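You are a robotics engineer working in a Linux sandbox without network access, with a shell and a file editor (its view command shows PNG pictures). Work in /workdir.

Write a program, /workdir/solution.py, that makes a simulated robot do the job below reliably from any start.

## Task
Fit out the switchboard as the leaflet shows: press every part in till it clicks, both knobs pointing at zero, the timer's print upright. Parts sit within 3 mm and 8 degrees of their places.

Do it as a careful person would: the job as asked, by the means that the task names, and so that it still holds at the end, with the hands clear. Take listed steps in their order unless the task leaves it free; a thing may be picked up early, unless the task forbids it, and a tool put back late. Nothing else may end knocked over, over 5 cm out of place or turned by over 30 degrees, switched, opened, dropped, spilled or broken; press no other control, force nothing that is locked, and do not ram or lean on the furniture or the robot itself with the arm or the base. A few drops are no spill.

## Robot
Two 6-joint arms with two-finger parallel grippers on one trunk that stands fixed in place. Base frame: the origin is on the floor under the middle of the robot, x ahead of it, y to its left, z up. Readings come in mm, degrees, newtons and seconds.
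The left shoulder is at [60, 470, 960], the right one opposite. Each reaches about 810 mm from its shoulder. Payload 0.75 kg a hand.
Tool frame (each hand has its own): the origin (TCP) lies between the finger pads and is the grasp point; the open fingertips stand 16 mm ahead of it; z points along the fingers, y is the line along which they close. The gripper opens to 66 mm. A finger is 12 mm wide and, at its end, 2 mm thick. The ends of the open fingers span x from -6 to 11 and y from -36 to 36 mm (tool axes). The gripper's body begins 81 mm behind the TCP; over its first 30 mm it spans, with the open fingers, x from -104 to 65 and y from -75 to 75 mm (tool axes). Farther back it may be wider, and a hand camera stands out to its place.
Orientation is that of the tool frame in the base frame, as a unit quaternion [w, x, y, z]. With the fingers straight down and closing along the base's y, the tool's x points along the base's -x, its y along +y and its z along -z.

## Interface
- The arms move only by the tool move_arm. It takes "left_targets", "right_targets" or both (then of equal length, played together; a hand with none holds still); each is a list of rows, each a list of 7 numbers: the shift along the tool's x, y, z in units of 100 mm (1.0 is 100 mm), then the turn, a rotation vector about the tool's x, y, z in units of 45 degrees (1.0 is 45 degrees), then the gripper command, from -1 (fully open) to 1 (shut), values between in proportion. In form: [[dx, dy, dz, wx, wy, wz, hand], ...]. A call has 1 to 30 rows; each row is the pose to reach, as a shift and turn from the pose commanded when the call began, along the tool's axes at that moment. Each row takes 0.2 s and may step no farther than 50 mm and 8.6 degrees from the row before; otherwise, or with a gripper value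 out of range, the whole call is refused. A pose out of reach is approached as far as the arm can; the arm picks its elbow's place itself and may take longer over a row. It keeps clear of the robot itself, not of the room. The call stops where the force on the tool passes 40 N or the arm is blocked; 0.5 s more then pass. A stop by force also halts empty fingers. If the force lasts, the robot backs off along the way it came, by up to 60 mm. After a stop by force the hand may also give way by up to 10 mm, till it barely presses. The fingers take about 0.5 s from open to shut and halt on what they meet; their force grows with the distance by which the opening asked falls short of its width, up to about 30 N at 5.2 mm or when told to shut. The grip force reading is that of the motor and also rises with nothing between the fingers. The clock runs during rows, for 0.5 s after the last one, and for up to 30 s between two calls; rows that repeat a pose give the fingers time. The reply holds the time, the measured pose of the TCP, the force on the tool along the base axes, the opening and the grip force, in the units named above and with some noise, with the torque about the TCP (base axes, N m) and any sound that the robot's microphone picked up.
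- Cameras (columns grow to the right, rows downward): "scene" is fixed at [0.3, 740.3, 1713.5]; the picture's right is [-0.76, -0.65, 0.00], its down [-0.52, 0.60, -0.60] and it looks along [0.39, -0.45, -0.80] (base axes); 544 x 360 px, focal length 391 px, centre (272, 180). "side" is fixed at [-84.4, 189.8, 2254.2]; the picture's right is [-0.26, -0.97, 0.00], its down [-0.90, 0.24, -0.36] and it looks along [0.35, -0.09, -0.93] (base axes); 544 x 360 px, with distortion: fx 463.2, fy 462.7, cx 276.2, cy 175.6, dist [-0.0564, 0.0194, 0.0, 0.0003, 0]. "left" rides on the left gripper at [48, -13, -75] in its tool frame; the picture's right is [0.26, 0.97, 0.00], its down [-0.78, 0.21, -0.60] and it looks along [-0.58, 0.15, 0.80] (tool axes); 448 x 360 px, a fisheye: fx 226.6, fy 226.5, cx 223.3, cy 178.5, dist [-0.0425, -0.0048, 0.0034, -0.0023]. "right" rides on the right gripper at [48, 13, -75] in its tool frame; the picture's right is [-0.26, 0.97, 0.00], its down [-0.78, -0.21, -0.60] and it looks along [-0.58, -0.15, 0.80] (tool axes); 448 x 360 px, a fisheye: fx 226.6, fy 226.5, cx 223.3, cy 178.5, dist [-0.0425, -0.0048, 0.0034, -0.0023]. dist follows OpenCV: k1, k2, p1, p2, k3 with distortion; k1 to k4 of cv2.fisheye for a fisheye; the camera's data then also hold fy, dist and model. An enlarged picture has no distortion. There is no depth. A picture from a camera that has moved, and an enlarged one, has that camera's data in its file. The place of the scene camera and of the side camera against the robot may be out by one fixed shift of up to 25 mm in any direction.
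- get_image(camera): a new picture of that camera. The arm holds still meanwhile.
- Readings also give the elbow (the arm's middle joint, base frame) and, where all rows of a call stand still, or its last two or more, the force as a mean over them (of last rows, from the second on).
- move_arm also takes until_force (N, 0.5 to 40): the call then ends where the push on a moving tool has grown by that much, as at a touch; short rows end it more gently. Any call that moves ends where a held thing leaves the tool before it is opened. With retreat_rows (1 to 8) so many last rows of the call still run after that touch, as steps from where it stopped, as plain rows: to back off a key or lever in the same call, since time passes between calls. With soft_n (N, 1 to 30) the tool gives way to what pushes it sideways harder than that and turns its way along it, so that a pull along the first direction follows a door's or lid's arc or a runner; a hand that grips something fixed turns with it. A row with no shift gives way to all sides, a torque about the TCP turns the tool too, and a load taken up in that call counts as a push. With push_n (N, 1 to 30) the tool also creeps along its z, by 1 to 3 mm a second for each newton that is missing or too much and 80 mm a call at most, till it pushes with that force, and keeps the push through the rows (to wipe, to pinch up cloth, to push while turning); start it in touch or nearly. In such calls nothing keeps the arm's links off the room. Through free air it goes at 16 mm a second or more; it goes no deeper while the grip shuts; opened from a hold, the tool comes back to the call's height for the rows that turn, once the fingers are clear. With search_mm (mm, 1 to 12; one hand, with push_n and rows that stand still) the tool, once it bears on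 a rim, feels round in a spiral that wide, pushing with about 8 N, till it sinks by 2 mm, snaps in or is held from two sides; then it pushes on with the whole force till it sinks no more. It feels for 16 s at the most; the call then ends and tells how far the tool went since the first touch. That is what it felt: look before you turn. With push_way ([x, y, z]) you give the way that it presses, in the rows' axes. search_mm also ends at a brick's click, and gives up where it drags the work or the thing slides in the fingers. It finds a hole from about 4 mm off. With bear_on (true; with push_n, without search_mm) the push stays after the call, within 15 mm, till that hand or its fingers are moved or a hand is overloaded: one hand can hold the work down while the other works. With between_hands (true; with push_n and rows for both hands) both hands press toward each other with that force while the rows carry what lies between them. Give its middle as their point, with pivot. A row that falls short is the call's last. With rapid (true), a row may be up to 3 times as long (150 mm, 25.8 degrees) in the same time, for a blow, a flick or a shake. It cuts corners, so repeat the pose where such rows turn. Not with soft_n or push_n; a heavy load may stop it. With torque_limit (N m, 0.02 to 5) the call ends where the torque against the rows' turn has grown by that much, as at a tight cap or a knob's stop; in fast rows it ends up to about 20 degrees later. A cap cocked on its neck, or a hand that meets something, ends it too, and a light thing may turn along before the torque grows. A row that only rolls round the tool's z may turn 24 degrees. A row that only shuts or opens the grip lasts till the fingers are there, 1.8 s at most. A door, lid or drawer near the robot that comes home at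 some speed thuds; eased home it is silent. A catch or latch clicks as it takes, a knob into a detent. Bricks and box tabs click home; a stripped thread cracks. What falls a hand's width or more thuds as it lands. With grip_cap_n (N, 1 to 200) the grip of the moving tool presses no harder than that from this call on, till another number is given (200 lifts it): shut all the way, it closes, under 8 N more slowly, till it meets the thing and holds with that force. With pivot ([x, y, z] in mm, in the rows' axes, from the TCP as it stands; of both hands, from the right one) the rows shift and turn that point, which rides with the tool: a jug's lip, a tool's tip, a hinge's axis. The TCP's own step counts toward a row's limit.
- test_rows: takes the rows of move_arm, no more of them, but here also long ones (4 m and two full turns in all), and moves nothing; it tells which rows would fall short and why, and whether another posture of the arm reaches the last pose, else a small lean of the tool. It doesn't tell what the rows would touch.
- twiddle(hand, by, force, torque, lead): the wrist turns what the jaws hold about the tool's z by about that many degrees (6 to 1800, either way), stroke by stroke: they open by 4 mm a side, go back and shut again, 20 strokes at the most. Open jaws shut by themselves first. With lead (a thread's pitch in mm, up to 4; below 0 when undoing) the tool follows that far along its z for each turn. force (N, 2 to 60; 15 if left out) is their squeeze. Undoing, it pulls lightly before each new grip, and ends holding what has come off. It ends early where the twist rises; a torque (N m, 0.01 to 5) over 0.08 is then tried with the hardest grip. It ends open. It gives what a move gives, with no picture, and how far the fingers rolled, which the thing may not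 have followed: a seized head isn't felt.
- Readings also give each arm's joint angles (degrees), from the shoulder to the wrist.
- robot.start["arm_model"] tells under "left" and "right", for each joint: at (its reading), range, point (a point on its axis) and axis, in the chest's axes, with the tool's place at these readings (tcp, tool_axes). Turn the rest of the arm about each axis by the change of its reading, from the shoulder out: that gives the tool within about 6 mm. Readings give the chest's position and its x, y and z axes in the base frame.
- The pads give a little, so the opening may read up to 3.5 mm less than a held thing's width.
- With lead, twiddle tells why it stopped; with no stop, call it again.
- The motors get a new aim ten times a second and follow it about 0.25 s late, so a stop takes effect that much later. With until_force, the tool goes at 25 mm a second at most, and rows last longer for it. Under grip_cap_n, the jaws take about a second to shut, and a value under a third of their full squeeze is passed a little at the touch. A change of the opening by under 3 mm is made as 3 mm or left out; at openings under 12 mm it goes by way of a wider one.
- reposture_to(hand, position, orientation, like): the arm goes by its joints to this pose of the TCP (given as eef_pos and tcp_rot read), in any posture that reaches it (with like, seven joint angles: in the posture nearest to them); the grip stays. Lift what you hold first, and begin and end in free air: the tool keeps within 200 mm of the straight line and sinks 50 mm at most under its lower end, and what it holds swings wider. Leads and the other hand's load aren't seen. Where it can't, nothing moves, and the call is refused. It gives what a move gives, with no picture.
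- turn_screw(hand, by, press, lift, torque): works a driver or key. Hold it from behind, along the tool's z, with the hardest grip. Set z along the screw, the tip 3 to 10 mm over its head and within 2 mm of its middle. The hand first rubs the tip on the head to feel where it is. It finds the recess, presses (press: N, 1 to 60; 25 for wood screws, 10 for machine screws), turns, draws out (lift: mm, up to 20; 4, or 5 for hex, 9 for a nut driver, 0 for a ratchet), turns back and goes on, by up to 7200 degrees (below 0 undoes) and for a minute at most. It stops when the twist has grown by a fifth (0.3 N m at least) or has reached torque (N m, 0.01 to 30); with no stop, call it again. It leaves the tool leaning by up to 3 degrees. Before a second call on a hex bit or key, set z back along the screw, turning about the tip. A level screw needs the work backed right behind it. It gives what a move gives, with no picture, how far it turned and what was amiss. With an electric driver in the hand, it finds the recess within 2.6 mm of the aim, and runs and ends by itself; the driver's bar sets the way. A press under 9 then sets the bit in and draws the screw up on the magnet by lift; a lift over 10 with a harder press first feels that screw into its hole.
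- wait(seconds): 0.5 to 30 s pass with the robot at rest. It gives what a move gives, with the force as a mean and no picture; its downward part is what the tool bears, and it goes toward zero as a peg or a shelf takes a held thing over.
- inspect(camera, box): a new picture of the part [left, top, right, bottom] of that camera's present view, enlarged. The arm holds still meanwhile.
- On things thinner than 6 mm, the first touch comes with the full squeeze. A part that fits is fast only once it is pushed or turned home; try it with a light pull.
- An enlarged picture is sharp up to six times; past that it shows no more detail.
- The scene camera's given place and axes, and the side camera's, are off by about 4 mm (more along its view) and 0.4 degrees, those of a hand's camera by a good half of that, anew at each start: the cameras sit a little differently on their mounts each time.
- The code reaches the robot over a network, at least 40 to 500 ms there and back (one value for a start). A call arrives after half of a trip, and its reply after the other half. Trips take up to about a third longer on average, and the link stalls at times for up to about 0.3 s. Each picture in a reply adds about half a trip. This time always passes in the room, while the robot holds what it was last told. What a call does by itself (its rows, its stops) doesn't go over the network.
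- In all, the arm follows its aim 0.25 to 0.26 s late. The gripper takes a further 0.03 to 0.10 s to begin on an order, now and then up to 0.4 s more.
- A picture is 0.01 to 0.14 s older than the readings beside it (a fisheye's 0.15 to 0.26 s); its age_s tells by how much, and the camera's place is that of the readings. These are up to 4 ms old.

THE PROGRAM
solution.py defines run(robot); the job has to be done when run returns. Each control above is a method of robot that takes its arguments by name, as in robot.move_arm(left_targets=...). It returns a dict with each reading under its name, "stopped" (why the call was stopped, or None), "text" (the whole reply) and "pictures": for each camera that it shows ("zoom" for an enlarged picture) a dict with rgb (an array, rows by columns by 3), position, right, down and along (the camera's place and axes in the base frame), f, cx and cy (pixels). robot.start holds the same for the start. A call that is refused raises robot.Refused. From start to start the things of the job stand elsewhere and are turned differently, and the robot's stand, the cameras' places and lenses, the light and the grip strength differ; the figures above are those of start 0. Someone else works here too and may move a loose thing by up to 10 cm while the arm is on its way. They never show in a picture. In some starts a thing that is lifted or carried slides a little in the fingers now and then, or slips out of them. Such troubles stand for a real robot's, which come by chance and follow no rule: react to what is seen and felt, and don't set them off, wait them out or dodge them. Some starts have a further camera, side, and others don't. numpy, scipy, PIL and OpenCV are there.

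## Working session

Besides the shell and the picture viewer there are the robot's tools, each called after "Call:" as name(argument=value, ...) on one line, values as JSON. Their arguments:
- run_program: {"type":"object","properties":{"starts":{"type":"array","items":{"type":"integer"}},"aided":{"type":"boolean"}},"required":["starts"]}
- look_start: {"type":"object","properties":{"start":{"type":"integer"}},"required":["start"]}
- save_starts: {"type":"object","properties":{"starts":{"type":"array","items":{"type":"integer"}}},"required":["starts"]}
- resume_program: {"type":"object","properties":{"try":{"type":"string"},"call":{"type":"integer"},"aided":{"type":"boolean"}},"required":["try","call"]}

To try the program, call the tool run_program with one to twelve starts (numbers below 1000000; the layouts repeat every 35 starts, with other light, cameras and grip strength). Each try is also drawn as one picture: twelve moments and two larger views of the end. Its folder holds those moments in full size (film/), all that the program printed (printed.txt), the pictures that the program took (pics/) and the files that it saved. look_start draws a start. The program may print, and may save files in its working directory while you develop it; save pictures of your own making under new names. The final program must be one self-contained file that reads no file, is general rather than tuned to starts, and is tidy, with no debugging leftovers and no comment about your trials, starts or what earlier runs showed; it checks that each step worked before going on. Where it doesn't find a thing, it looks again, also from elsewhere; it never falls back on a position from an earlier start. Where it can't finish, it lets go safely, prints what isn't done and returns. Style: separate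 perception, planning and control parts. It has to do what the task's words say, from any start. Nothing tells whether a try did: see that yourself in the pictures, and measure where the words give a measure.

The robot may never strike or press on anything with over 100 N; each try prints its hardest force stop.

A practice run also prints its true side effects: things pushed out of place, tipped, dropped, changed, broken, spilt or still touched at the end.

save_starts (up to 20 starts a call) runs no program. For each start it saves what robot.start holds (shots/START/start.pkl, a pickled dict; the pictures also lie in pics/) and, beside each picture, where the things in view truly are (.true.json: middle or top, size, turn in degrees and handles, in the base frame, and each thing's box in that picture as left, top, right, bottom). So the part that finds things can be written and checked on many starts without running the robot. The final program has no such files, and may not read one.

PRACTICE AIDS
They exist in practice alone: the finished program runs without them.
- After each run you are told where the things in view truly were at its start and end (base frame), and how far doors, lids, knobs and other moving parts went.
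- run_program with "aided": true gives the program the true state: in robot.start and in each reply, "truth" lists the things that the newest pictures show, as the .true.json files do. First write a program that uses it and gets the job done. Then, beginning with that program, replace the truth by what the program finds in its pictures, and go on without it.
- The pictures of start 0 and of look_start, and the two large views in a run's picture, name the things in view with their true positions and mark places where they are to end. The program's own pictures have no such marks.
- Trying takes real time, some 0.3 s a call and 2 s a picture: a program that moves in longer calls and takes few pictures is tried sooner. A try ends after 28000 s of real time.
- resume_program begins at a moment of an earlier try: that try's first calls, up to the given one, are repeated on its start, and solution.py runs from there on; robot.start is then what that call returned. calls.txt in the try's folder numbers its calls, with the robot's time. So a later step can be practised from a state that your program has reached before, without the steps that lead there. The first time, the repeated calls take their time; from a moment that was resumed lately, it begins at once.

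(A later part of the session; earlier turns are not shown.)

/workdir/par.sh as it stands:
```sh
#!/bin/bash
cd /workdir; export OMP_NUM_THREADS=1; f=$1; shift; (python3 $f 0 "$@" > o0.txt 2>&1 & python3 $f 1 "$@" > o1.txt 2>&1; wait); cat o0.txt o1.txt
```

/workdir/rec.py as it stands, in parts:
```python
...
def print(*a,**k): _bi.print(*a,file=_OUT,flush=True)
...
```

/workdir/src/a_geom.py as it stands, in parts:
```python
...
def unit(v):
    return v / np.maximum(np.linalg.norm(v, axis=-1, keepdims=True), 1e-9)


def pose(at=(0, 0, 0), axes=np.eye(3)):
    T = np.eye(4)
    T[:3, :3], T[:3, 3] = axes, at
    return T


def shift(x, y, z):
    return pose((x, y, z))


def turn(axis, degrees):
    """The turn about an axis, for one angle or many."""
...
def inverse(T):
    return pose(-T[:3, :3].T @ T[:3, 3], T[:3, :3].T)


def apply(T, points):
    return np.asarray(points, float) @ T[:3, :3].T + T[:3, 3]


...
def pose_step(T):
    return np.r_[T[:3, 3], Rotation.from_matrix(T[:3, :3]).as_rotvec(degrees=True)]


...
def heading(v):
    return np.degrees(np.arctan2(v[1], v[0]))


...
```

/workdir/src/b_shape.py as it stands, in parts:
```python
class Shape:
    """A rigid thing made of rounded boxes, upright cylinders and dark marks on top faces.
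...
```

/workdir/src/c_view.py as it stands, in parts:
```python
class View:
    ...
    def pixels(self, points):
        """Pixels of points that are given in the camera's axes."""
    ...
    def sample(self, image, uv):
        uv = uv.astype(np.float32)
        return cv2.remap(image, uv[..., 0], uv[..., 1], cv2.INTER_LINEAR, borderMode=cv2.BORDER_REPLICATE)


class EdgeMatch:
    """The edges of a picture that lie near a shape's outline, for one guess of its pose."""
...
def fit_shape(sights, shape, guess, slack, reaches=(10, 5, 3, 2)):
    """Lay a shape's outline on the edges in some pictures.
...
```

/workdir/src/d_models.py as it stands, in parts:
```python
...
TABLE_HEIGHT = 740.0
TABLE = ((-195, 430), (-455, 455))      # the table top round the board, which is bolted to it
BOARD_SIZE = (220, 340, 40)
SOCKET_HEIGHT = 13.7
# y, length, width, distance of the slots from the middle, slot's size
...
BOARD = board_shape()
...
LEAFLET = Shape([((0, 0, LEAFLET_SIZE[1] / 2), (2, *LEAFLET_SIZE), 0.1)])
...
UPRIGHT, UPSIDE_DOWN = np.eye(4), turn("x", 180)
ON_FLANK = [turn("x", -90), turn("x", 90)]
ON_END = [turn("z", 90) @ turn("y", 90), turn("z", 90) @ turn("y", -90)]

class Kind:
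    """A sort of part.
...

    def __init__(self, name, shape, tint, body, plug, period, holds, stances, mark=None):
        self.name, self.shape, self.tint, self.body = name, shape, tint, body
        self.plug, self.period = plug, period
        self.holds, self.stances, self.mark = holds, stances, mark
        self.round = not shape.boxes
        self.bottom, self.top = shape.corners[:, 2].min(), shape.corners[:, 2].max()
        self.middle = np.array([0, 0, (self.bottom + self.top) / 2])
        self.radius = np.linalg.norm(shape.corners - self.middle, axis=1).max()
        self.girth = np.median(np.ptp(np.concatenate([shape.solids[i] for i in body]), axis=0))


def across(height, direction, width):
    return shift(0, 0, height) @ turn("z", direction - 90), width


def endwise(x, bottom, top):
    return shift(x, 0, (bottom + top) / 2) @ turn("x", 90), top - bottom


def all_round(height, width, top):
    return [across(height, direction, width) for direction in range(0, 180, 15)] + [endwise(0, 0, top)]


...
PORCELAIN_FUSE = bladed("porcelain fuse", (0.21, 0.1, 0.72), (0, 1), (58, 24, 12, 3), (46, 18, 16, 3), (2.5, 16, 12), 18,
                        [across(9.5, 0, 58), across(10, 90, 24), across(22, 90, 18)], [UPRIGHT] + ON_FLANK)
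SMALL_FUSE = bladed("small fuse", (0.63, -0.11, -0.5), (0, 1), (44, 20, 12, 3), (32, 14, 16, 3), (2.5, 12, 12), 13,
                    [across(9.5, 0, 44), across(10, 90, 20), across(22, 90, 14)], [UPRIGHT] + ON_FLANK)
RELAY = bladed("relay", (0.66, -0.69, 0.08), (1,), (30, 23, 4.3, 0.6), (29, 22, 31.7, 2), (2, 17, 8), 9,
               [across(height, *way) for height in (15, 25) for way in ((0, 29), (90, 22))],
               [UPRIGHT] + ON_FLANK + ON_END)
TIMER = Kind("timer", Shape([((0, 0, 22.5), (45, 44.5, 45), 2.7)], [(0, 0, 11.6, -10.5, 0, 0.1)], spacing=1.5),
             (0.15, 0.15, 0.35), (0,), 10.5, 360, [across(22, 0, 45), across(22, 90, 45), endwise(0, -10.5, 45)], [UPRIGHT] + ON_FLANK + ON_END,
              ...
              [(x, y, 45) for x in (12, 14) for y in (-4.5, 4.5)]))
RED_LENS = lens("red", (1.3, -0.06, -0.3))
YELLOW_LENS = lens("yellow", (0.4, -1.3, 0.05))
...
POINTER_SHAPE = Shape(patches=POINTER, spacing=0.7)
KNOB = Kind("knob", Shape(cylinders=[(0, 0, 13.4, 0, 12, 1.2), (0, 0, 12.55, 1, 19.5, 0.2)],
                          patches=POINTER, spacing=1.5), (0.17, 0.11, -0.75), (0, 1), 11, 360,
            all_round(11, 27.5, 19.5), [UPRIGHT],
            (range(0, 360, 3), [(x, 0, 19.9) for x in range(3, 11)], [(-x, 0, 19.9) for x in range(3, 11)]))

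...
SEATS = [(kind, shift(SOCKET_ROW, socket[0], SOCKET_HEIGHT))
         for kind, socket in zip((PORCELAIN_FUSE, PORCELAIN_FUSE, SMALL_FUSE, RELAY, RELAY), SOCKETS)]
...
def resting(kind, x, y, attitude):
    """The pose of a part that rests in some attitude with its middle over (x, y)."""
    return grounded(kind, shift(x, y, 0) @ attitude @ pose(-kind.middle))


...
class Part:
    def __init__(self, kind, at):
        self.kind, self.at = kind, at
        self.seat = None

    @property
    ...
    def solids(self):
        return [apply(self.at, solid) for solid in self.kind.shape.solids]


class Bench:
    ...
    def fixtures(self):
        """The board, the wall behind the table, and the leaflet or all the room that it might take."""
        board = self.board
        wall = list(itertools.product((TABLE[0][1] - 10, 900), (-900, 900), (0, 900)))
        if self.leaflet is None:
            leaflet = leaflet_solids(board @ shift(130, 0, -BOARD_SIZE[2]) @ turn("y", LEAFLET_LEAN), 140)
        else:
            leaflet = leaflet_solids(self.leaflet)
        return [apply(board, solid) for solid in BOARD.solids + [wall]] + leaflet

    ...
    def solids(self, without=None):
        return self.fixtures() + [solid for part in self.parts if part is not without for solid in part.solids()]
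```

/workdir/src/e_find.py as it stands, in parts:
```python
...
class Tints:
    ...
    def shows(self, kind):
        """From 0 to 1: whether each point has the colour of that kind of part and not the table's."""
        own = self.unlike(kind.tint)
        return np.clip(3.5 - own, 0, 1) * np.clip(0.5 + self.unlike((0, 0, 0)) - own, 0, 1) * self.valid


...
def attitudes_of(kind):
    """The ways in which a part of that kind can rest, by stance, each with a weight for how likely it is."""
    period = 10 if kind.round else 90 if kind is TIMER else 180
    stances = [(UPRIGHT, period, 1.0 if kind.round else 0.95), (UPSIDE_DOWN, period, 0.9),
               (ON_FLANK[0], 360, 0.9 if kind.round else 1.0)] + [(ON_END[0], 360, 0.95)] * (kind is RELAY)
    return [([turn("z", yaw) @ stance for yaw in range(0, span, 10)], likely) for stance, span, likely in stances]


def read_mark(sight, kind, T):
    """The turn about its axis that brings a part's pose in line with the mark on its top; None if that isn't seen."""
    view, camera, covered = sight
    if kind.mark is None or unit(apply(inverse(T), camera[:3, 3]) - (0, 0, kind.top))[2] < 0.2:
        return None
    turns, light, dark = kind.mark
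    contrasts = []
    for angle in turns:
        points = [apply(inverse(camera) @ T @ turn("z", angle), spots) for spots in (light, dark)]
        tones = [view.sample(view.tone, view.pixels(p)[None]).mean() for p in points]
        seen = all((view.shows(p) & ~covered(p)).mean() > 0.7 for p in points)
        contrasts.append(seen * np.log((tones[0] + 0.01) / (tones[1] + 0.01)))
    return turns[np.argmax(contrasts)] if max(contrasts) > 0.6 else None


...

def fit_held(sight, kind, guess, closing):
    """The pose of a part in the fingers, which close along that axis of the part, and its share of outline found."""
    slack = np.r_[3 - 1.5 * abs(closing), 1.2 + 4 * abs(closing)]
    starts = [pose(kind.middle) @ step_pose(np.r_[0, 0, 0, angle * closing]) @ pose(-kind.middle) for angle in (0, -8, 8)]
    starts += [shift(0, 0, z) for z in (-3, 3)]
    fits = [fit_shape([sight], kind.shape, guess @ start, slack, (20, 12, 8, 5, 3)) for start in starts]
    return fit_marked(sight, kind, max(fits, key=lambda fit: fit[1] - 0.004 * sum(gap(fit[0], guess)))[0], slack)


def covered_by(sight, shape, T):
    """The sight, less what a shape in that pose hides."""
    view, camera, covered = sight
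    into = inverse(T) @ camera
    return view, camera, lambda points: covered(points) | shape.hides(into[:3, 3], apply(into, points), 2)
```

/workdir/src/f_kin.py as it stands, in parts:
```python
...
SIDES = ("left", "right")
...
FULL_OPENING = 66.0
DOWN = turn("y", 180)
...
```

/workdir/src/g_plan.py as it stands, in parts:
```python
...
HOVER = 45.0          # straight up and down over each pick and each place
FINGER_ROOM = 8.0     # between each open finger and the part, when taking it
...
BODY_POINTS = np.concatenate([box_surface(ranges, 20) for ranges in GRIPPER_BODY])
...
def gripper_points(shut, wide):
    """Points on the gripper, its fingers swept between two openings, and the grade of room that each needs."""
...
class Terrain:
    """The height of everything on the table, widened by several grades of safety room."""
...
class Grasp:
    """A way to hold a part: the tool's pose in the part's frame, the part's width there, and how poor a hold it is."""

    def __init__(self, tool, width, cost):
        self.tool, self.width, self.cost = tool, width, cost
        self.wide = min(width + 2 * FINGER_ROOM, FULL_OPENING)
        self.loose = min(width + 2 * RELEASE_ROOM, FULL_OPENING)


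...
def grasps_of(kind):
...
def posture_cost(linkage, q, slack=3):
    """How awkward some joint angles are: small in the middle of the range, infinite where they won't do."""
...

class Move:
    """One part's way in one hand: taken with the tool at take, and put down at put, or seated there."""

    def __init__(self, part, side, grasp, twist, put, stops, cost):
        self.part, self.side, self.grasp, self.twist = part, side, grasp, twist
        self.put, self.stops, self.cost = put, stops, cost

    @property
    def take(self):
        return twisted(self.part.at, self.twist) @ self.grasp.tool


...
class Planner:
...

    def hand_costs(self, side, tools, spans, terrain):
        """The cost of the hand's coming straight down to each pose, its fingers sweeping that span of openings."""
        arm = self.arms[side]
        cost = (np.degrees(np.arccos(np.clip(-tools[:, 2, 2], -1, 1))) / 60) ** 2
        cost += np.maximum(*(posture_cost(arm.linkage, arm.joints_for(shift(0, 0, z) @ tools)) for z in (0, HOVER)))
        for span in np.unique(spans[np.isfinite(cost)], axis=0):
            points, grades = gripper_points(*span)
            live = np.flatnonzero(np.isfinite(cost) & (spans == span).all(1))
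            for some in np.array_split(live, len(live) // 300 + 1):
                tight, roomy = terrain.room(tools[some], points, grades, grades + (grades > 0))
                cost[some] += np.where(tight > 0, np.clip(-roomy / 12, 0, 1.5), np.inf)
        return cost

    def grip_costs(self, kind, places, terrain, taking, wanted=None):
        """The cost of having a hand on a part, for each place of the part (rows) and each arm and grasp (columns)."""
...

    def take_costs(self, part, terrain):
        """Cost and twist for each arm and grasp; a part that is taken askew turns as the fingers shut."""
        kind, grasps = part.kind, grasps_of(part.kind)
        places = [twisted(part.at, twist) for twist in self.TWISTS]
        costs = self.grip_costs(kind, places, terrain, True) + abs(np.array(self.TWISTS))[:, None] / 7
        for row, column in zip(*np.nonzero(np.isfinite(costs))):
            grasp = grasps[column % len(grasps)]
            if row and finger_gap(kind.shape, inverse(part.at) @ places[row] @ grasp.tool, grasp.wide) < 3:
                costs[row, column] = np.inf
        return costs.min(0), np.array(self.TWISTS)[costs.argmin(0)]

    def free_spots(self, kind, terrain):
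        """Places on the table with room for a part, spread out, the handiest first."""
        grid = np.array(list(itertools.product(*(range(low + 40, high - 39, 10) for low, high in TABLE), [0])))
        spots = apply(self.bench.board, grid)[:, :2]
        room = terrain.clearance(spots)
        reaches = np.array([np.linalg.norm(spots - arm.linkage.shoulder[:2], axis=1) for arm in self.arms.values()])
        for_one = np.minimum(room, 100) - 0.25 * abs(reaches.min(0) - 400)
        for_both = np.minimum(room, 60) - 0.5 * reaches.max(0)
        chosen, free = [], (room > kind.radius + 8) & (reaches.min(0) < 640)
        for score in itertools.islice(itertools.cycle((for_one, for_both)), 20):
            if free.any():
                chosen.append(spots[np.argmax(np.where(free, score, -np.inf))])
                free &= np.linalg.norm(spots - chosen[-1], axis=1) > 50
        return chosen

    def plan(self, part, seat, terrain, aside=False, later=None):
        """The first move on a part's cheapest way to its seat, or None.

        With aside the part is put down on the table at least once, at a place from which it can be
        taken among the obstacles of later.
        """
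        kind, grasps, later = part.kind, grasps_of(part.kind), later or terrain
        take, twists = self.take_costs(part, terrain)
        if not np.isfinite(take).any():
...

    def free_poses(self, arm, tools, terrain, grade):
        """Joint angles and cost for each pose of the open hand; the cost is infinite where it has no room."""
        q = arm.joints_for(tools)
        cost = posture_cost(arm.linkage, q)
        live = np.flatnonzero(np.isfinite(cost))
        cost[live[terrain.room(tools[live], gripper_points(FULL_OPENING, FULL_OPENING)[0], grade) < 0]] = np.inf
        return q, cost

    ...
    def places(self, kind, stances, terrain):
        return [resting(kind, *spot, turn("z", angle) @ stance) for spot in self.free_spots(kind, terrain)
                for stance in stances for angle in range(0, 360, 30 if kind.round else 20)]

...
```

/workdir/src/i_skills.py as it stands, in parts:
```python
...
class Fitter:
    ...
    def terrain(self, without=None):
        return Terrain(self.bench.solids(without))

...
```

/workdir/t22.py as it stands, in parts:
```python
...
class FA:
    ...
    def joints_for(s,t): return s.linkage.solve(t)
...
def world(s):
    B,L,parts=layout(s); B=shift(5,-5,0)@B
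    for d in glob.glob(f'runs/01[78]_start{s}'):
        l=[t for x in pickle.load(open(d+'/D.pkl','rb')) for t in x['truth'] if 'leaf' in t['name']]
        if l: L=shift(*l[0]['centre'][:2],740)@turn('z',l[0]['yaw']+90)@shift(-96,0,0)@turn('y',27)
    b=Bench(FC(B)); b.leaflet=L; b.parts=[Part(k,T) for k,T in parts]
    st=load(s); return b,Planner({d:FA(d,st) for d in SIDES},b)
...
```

```bash
cd /workdir && python3 - <<'E'
def sub(p,*pairs):
    s=open(p).read()
    for a,b in pairs:
        assert s.count(a)==1,(p,a,s.count(a))
        s=s.replace(a,b)
    open(p,'w').write(s)
def between(p,a,b,new):
    s=open(p).read(); i=s.index(a); j=s.index(b,i) if b else len(s)
    open(p,'w').write(s[:i]+new+s[j:])

# ---------------- models
p='src/d_models.py'
sub(p,('''BOARD_SIZE = (220, 340, 40)
''','''DECK = ((-200, 200), (-900, 900), (0, 845))     # the robot's own, with some room to spare
BOARD_SIZE = (220, 340, 40)
'''),
('''ON_END = [''','''TIPPED = [turn("x", -100.6), turn("x", 100.6)]      # a fuse on its flank, its top sunk to the table
ON_END = ['''),
('''    def __init__(self, name, shape, tint, body, plug, period, holds, stances, mark=None):''','''    def __init__(self, name, shape, tint, body, plug, period, holds, stances):'''),
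('''        self.holds, self.stances, self.mark = holds, stances, mark''','''        self.holds, self.stances = holds, stances'''),
('''across(22, 90, 18)], [UPRIGHT] + ON_FLANK)''','''across(22, 90, 18)], [UPRIGHT] + TIPPED)'''),
('''across(22, 90, 14)], [UPRIGHT] + ON_FLANK)''','''across(22, 90, 14)], [UPRIGHT] + TIPPED)'''),
('''    def __init__(self, kind, at):
        self.kind, self.at = kind, at
        self.seat = None
''','''    """One part: its pose, the seat that it is in, and whether its print has still to be seen."""

    def __init__(self, kind, at, doubtful=False):
        self.kind, self.at, self.doubtful = kind, at, doubtful
        self.seat = None
'''),
('''        """The board, the wall behind the table, and the leaflet or all the room that it might take."""''',
 '''        """The robot's deck, the board, the wall, and the leaflet or all the room that it might take."""'''),
('''        return [apply(board, solid) for solid in BOARD.solids + [wall]] + leaflet''',
 '''        deck = np.array(list(itertools.product(*DECK)), float)
        return [apply(board, solid) for solid in BOARD.solids + [wall]] + leaflet + [deck]'''))
between(p,'TIMER = Kind(','RED_LENS =','''TIMER_CASE, TIMER_PLUG = ((0, 0, 22.5), (45, 44.5, 45), 2.7), (0, 0, 11.6, -10.5, 0, 0.1)
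TIMER = Kind("timer", Shape([TIMER_CASE], [TIMER_PLUG], spacing=1.5), (0.15, 0.15, 0.35), (0,), 10.5, 360,
             [across(22, 0, 45), across(22, 90, 45), endwise(0, -10.5, 45)], [UPRIGHT] + ON_FLANK + ON_END)
CUBE = Shape([TIMER_CASE])
CUBE_TURNS = [pose(TIMER_CASE[0], axes) @ inverse(pose(TIMER_CASE[0]))
              for axes in Rotation.create_group("O").as_matrix()]
PLUG_AND_DIAL = Shape(cylinders=[TIMER_PLUG], discs=[((4.2, 0, 45.2), 12.7, 1)], spacing=1.0)
''')
sub(p,('''            all_round(11, 27.5, 19.5), [UPRIGHT],
            (range(0, 360, 3), [(x, 0, 19.9) for x in range(3, 11)], [(-x, 0, 19.9) for x in range(3, 11)]))''','''            all_round(11, 27.5, 19.5), [UPRIGHT])'''))
s=open(p).read().rstrip('\n')+'''

    def distance(self, points, without=None):
        """How far each point is from the table and from what stands on it."""
        things = [(BOARD, self.board)] + [(LEAFLET, self.leaflet)] * (self.leaflet is not None)
        things += [(part.kind.shape, part.at) for part in self.parts if part is not without
                   and np.linalg.norm(points - part.middle, axis=-1).min() < 60]
        return np.min([shape.distance(apply(inverse(T), points)) for shape, T in things]
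                      + [points[..., 2] - TABLE_HEIGHT + 3], axis=0)
'''
open(p,'w').write(s)

# ---------------- perception
p='src/e_find.py'
sub(p,('''               (ON_FLANK[0], 360, 0.9 if kind.round else 1.0)] + [(ON_END[0], 360, 0.95)] * (kind is RELAY)
''','''               (ON_FLANK[0], 360, 0.9 if kind.round else 1.0)]
    stances += [(ON_END[0], 360, 0.95)] * (kind is RELAY) + [(TIPPED[0], 360, 0.98)] * kind.name.endswith("fuse")
'''))
between(p,'def read_mark(','def fit_held(','''def read_pointer(sight, T):
    """The turn about its axis that brings a knob's pose in line with its pointer; None if that isn't seen."""
    view, camera, covered = sight
    if unit(apply(inverse(T), camera[:3, 3]) - (0, 0, KNOB.top))[2] < 0.2:
        return None
    line, contrasts = np.array([(x, 0, 19.9) for x in range(3, 11)]), {}
    for angle in range(0, 360, 3):
        ends = [apply(inverse(camera) @ T @ turn("z", angle + half), line) for half in (0, 180)]
        light, dark = (view.sample(view.tone, view.pixels(end)[None]).mean() + 0.01 for end in ends)
        contrasts[angle] = np.log(light / dark) * all((view.shows(end) & ~covered(end)).mean() > 0.7 for end in ends)
    return max(contrasts, key=contrasts.get) if max(contrasts.values()) > 0.6 else None


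def read_timer(sight, T):
    """The turn of the timer's cube that explains its plug and dial best, the evidence for that turn,
    and its lead over the next best.  The pose is left as it is unless the picture is against it."""
    view, camera, covered = covered_by(sight, CUBE, T, -0.3)
    scores = []
    for cube_turn in CUBE_TURNS:
        match, score = EdgeMatch(view, PLUG_AND_DIAL, inverse(camera) @ T @ cube_turn, 5, covered), 0.0
        if match.count:
            near = (match.strength ** 2 * np.exp(-0.125 * match.offset ** 2)).max(1)
            score = (near - 0.4) @ np.where(match.kind == 1, 0.3, 1.0)
        scores.append(score)
    best = np.argmax(np.array(scores) + [8 * np.allclose(cube_turn, UPRIGHT) for cube_turn in CUBE_TURNS])
    return CUBE_TURNS[best], scores[best], scores[best] - np.delete(scores, best).max()


def fit_marked(sight, kind, T, slack):
    """The last step in fitting a part, which heeds its marks: the pose, and the share of outline found."""
    mend, trust = UPRIGHT, 1.0
    angle = read_pointer(sight, T) if kind is KNOB else None
    if angle is not None:
        guess = T @ turn("z", angle)
        pointer = fit_shape([sight], POINTER_SHAPE, guess, (1.5, 1.5, 0.1, 0.1, 0.1, 12), (8, 5, 3, 3))[0]
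        mend, slack = turn("z", angle + pose_step(inverse(guess) @ pointer)[5]), np.r_[slack[:5], 0.05]
    if kind is TIMER:
        mend, evidence, _ = read_timer(sight, T)
        trust = np.interp(evidence, (-5, 3), (0.4, 1))
    T, support, _ = fit_shape([sight], kind.shape, T @ mend, (slack.reshape(2, 3) @ abs(mend[:3, :3])).ravel(), (4, 3))
    return T, support * trust


''')
sub(p,('''def covered_by(sight, shape, T):''','''def covered_by(sight, shape, T, grow=2.0):'''),('''apply(into, points), 2)''','''apply(into, points), grow)'''))

# ---------------- planning
p='src/g_plan.py'
between(p,'class Move:','    def hand_costs(','''def chord(shape, T):
    """Where the y axis of a pose enters a shape and leaves it; NaN where it misses."""
    y = np.arange(-34, 34.1, 0.25)
    inside = y[shape.distance(apply(T, np.c_[0 * y, y, 0 * y])) < 0]
    return inside[[0, -1]] if len(inside) else np.full(2, np.nan)


def pinches_of(part):
    """The highest places at which the fingers get a hold on a part: (pose with y across it and z up, width)."""
    into = inverse(part.at)
    for hold, aside in itertools.product([part.at @ hold for hold, _ in part.kind.holds], (-8, -4, 0, 4, 8)):
        if abs(hold[2, 1]) < 0.3:
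            for up in range(20, -1, -1):
                T = pose(hold[:3, 3]) @ turn("z", heading(hold[:2, 1]) - 90) @ shift(aside, 0, up)
                ends = np.array([chord(part.kind.shape, into @ T @ shift(*near))
                                 for near in ((0, 0, 0), (0, 0, 2.5), (-2.5, 0, 0), (2.5, 0, 0))])
                if np.ptp(ends, axis=0).max() < 0.8:
                    yield T @ shift(0, ends[0].mean(), 0), np.ptp(ends[0])
                    break


class Move:
    """One part's way in one hand, to the pose put: on its seat, or on the table with stops more moves to go.

    In a rough move the hold is too poor to tell just how the part will lie.
    """

    def __init__(self, part, side, grasp, put, stops, cost, rough=False):
        self.part, self.side, self.grasp = part, side, grasp
        self.put, self.stops, self.cost, self.rough = put, stops, cost, rough


class Planner:
    STOP_COST = 3.0     # of putting a part down on the way

    def __init__(self, arms, bench):
        self.arms, self.bench = arms, bench
        self.shunned = []       # (side, tool's pose) at which something went wrong

    def arm_costs(self, side, tools):
        """The cost to the arm of coming straight down to each pose."""
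        arm = self.arms[side]
        cost = (np.degrees(np.arccos(np.clip(-tools[:, 2, 2], -1, 1))) / 60) ** 2
        cost += np.maximum(*(posture_cost(arm.linkage, arm.joints_for(shift(0, 0, z) @ tools)) for z in (0, HOVER)))
        for other in (tool for other_side, tool in self.shunned if other_side == side):
            off = np.linalg.norm((tools - other)[:, :3] * [60, 60, 60, 1], axis=(1, 2))
            cost += 4 * np.exp(-(off / 30) ** 2)
        return cost

''')
sub(p,('''        arm = self.arms[side]
        cost = (np.degrees(np.arccos(np.clip(-tools[:, 2, 2], -1, 1))) / 60) ** 2
        cost += np.maximum(*(posture_cost(arm.linkage, arm.joints_for(shift(0, 0, z) @ tools)) for z in (0, HOVER)))
        for span in''','''        cost = self.arm_costs(side, tools)
        for span in'''))
between(p,'    def take_costs(','    def free_spots(','''    def take_costs(self, part, terrain):
        return self.grip_costs(part.kind, [part.at], terrain, True)[0]

    def seat_costs(self, kind, seat, terrain):
        """For each arm and grasp, the cost of seating a part, and the part's pose there."""
        goals = self.bench.board @ seat @ turn("z", np.arange(0, 360, kind.period or 15))
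        costs = self.grip_costs(kind, shift(0, 0, -1) @ goals, terrain, False)
        return costs.min(0), goals[costs.argmin(0)]

''')
between(p,'    def plan(self','    def free_poses(','''    def plan(self, part, seat, terrain, aside=False):
        """The first move on a part's cheapest way to its seat, or None.  With aside it is put down at least once."""
        kind, grasps = part.kind, grasps_of(part.kind)
        take = self.take_costs(part, terrain)
        if not np.isfinite(take).any():
            return None
        onward, puts = self.seat_costs(kind, seat, terrain)

        def best_move(stops):
            column = np.argmin(take + onward)
            return Move(part, SIDES[column // len(grasps)], grasps[column % len(grasps)], puts[column], stops,
                        take[column] + onward[column])

        moves = [] if aside else [best_move(0)]
        if aside or moves[0].cost > self.STOP_COST + 2:
            places = self.places(kind, kind.stances, terrain)
            costs = self.grip_costs(kind, places, terrain, True, np.isfinite(take) | np.isfinite(onward))
            for stops in (1, 2):
                if stops == 2:
                    if min(move.cost for move in moves) < 2 * self.STOP_COST + 4:
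                        break
                    costs = self.grip_costs(kind, places, terrain, True)
                    onward = (costs + (costs + direct).min(1)[:, None]).min(0) + self.STOP_COST
                direct = onward
                through = costs + (costs + onward).min(1)[:, None] + self.STOP_COST
                onward, puts = through.min(0), places[through.argmin(0)]
                moves.append(best_move(stops))
        move = min(moves, key=lambda move: move.cost)
        return move if np.isfinite(move.cost) else None

    def pinches(self, part, terrain, least_room):
        """(cost, side, grasp) for taking a part by its top, where there is no room for a proper hold."""
        twist, slant, tilt, flip = np.array(list(itertools.product(
            (0,) if part.kind.round else range(-30, 31, 10), (-12, 0, 12), range(-60, 61, 5), (0, 180)))).T
        leans = turn("z", twist) @ turn("x", slant) @ turn("y", tilt) @ DOWN @ turn("z", flip) @ shift(-2.5, 0, -12.5)
        leans[:, :3, 3] += 1.5 * leans[:, :3, 0] * np.sign(leans[:, 2:3, 0])
        into, options = inverse(part.at), []
        for (hold, width), side in itertools.product(pinches_of(part), SIDES):
            tools = hold @ leans
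            tools[:, 2, 3] -= 0.4 * width * abs(tools[:, 2, 1])
            costs = self.arm_costs(side, tools) / 4 + abs(twist) / 15 + abs(slant) / 10
            for wide in np.arange(round(width) + 9, FULL_OPENING + 4, 4).clip(0, FULL_OPENING):
                live = np.flatnonzero(np.isfinite(costs))
                points, grades = gripper_points(wide, wide)
                fingers = points[grades < 2] @ tools[live, :3, :3].transpose(0, 2, 1) + tools[live, None, :3, 3]
                fits = part.kind.shape.distance(apply(into, fingers)).min(1) > 3.5
                if fits.any():
                    live, rooms = live[fits], self.bench.distance(fingers[fits], part).min(1)
                    good = (rooms > least_room) & (terrain.room(tools[live], BODY_POINTS, 1) > 0)
                    options += [(costs[i] + 8 * np.exp(-room / 4), side, Grasp(into @ tools[i], width, 0, wide))
                                for i, room in zip(live[good], rooms[good])]
                    costs[live] = np.inf
        return sorted(options, key=lambda option: option[0])

    def plan_pinch(self, part, seat, terrain, least_room):
        """A rough move that brings a part out into the open, lying as it does, or None."""
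        options = self.pinches(part, terrain, least_room)[:3]
        if not options:
            return None
        places = self.places(part.kind, [pose(axes=part.at[:3, :3])], terrain)
        takes = self.grip_costs(part.kind, places, terrain, True)
        onward = np.minimum((takes + self.seat_costs(part.kind, seat, terrain)[0]).min(1), takes.min(1) + 6)
        for cost, side, grasp in options:
            spans = np.tile((round(grasp.width), grasp.wide), (len(places), 1))
            costs = self.hand_costs(side, shift(0, 0, 2) @ places @ grasp.tool, spans, terrain) + onward
            if np.isfinite(costs.min()):
                return Move(part, side, grasp, places[np.argmin(costs)], 1, cost + costs.min(), rough=True)
        return None

''')
sub(p,('''    def __init__(self, tool, width, cost):
        self.tool, self.width, self.cost = tool, width, cost
        self.wide = min(width + 2 * FINGER_ROOM, FULL_OPENING)
''','''    def __init__(self, tool, width, cost, wide=None):
        self.tool, self.width, self.cost = tool, width, cost
        self.wide = wide or min(width + 2 * FINGER_ROOM, FULL_OPENING)
'''),
('''        return [resting(kind, *spot, turn("z", angle) @ stance) for spot in self.free_spots(kind, terrain)
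                for stance in stances for angle in range(0, 360, 30 if kind.round else 20)]''',
'''        return np.array([resting(kind, *spot, turn("z", angle) @ stance) for spot in self.free_spots(kind, terrain)
                         for stance in stances for angle in range(0, 360, 30 if kind.round else 20)])'''))
E
cat > t46.py <<'E'
from t22 import *
cases=[(1,'knob',(185,-158)),(7,'yellow',(143,167)),(8,'yellow',(144,-25)),(13,'red',(153,71)),(15,'porc',(140,207)),(18,'porc',(150,152)),(19,'knob',(158,-126)),(20,'relay',(147,62)),(21,'green',(155,12)),(26,'relay',(172,-86)),(27,'relay',(163,-127)),(32,'relay',(132,-80))]
for s,n,rel in cases[int(sys.argv[1])::2]:
    b,P=world(s); p=min([p for p in b.parts if n in p.kind.name],key=lambda p:np.linalg.norm(apply(inverse(b.board),p.middle)[:2]-rel))
    t0=time.time(); T=Terrain(b.solids(p)); seat=[x for k,x in SEATS if k is p.kind][0]
    m=P.plan_pinch(p,seat,T,-4)
    if m is None: print(s,n,None); continue
    tl=p.at@m.grasp.tool; X=apply(tl,gripper_points(m.grasp.wide,m.grasp.wide)[0])
    print(s,n,m.side,'%.1f'%m.cost,'room %.1f'%b.distance(X,p).min(),'w',m.grasp.width,m.grasp.wide,'z',tl[:3,2],'y',tl[:3,1],'tip',apply(tl,(2.5,0,16))-p.middle,'q',P.arms[m.side].joints_for(tl).round(),'put',m.put[:2,3].round(),'%.0fs'%(time.time()-t0),flush=True)
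E
./par.sh t46.py
```

```text
1 knob right 7.2 room 2.1 w 25.0 38.0 z [ 0.51  0.14 -0.85] y [-0.09 -0.97 -0.21] tip [3.08 0.21 1.94] q [  35.   63.   49.  -17.   39. -127.] put [ 300. -340.] 3s
8 yellow right 3.6 room 4.8 w 22.5 31.0 z [ 0.42  0.05 -0.91] y [ 0.12 -0.99  0.  ] tip [2.82 0.35 1.36] q [  40.   66.   39.  -17.   54. -140.] put [300.  70.] 3s
15 porc left 10.2 room 5.0 w 57.5 66.0 z [ 0.6  -0.37 -0.71] y [ 0.53  0.85 -0.  ] tip [ 0.5  -1.79  6.59] q [37. 64. 50. -9. 21. 12.] put [352. 168.] 2s
19 knob right 2.2 room 9.0 w 25.0 34.0 z [ 0.49  0.1  -0.87] y [ 0.21 -0.98  0.  ] tip [2.98 0.63 3.97] q [  39.   64.   45.  -19.   45. -142.] put [ 400. -230.] 3s
21 green left 4.0 room 4.4 w 22.5 35.0 z [ 0.49 -0.21 -0.85] y [-0.05 -0.98  0.21] tip [ 3.02 -0.63 -0.2 ] q [  40.   65.   45.  -14.   40. -132.] put [460. 460.] 3s
27 relay right 4.8 room 4.9 w 28.75 46.0 z [ 0.56  0.1  -0.82] y [ 0.17 -0.98  0.  ] tip [ 8.13 -0.18  5.99] q [  33.   67.   41.  -20.   41. -146.] put [ 540. -406.] 4s
7 yellow left 10.1 room 0.6 w 22.5 31.0 z [ 0.4  -0.72 -0.57] y [0.87 0.48 0.  ] tip [ 1.81 -3.26  3.12] q [ 34.  64.  58.  76.  22. -91.] put [360. 260.] 3s
13 red right 3.2 room 5.0 w 22.5 31.0 z [ 0.49  0.08 -0.87] y [ 0.16 -0.99  0.  ] tip [3.01 0.48 1.62] q [  40.   63.   47.  -21.   45. -137.] put [ 340. -560.] 4s
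18 porc left 5.0 room 9.2 w 27.5 61.0 z [ 0.47 -0.16 -0.87] y [-0.33 -0.95  0.  ] tip [18.04 -2.53  2.72] q [  30.   66.   41.   -8.   44. -165.] put [354. 317.] 4s
20 relay left 20.2 room -0.9 w 29.0 54.0 z [ 0.43 -0.31 -0.85] y [-0.27 -0.94  0.21] tip [-7.62  9.49  3.36] q [  41.   66.   41.   -4.   41. -149.] put [378. 272.] 4s
26 relay right 6.6 room 5.0 w 28.5 45.0 z [ 0.31  0.56 -0.77] y [ 0.87 -0.48  0.  ] tip [-0.07 -7.89  6.28] q [ 31.  67.  43.  31.  38. 131.] put [ 289. -361.] 3s
32 relay left 5.9 room 6.2 w 35.5 61.0 z [ 0.3  -0.25 -0.92] y [-0.17 -0.96  0.21] tip [ 8.62 -7.52  2.33] q [  44.   64.   42.   -2.   51. -142.] put [425. 497.] 8s
```

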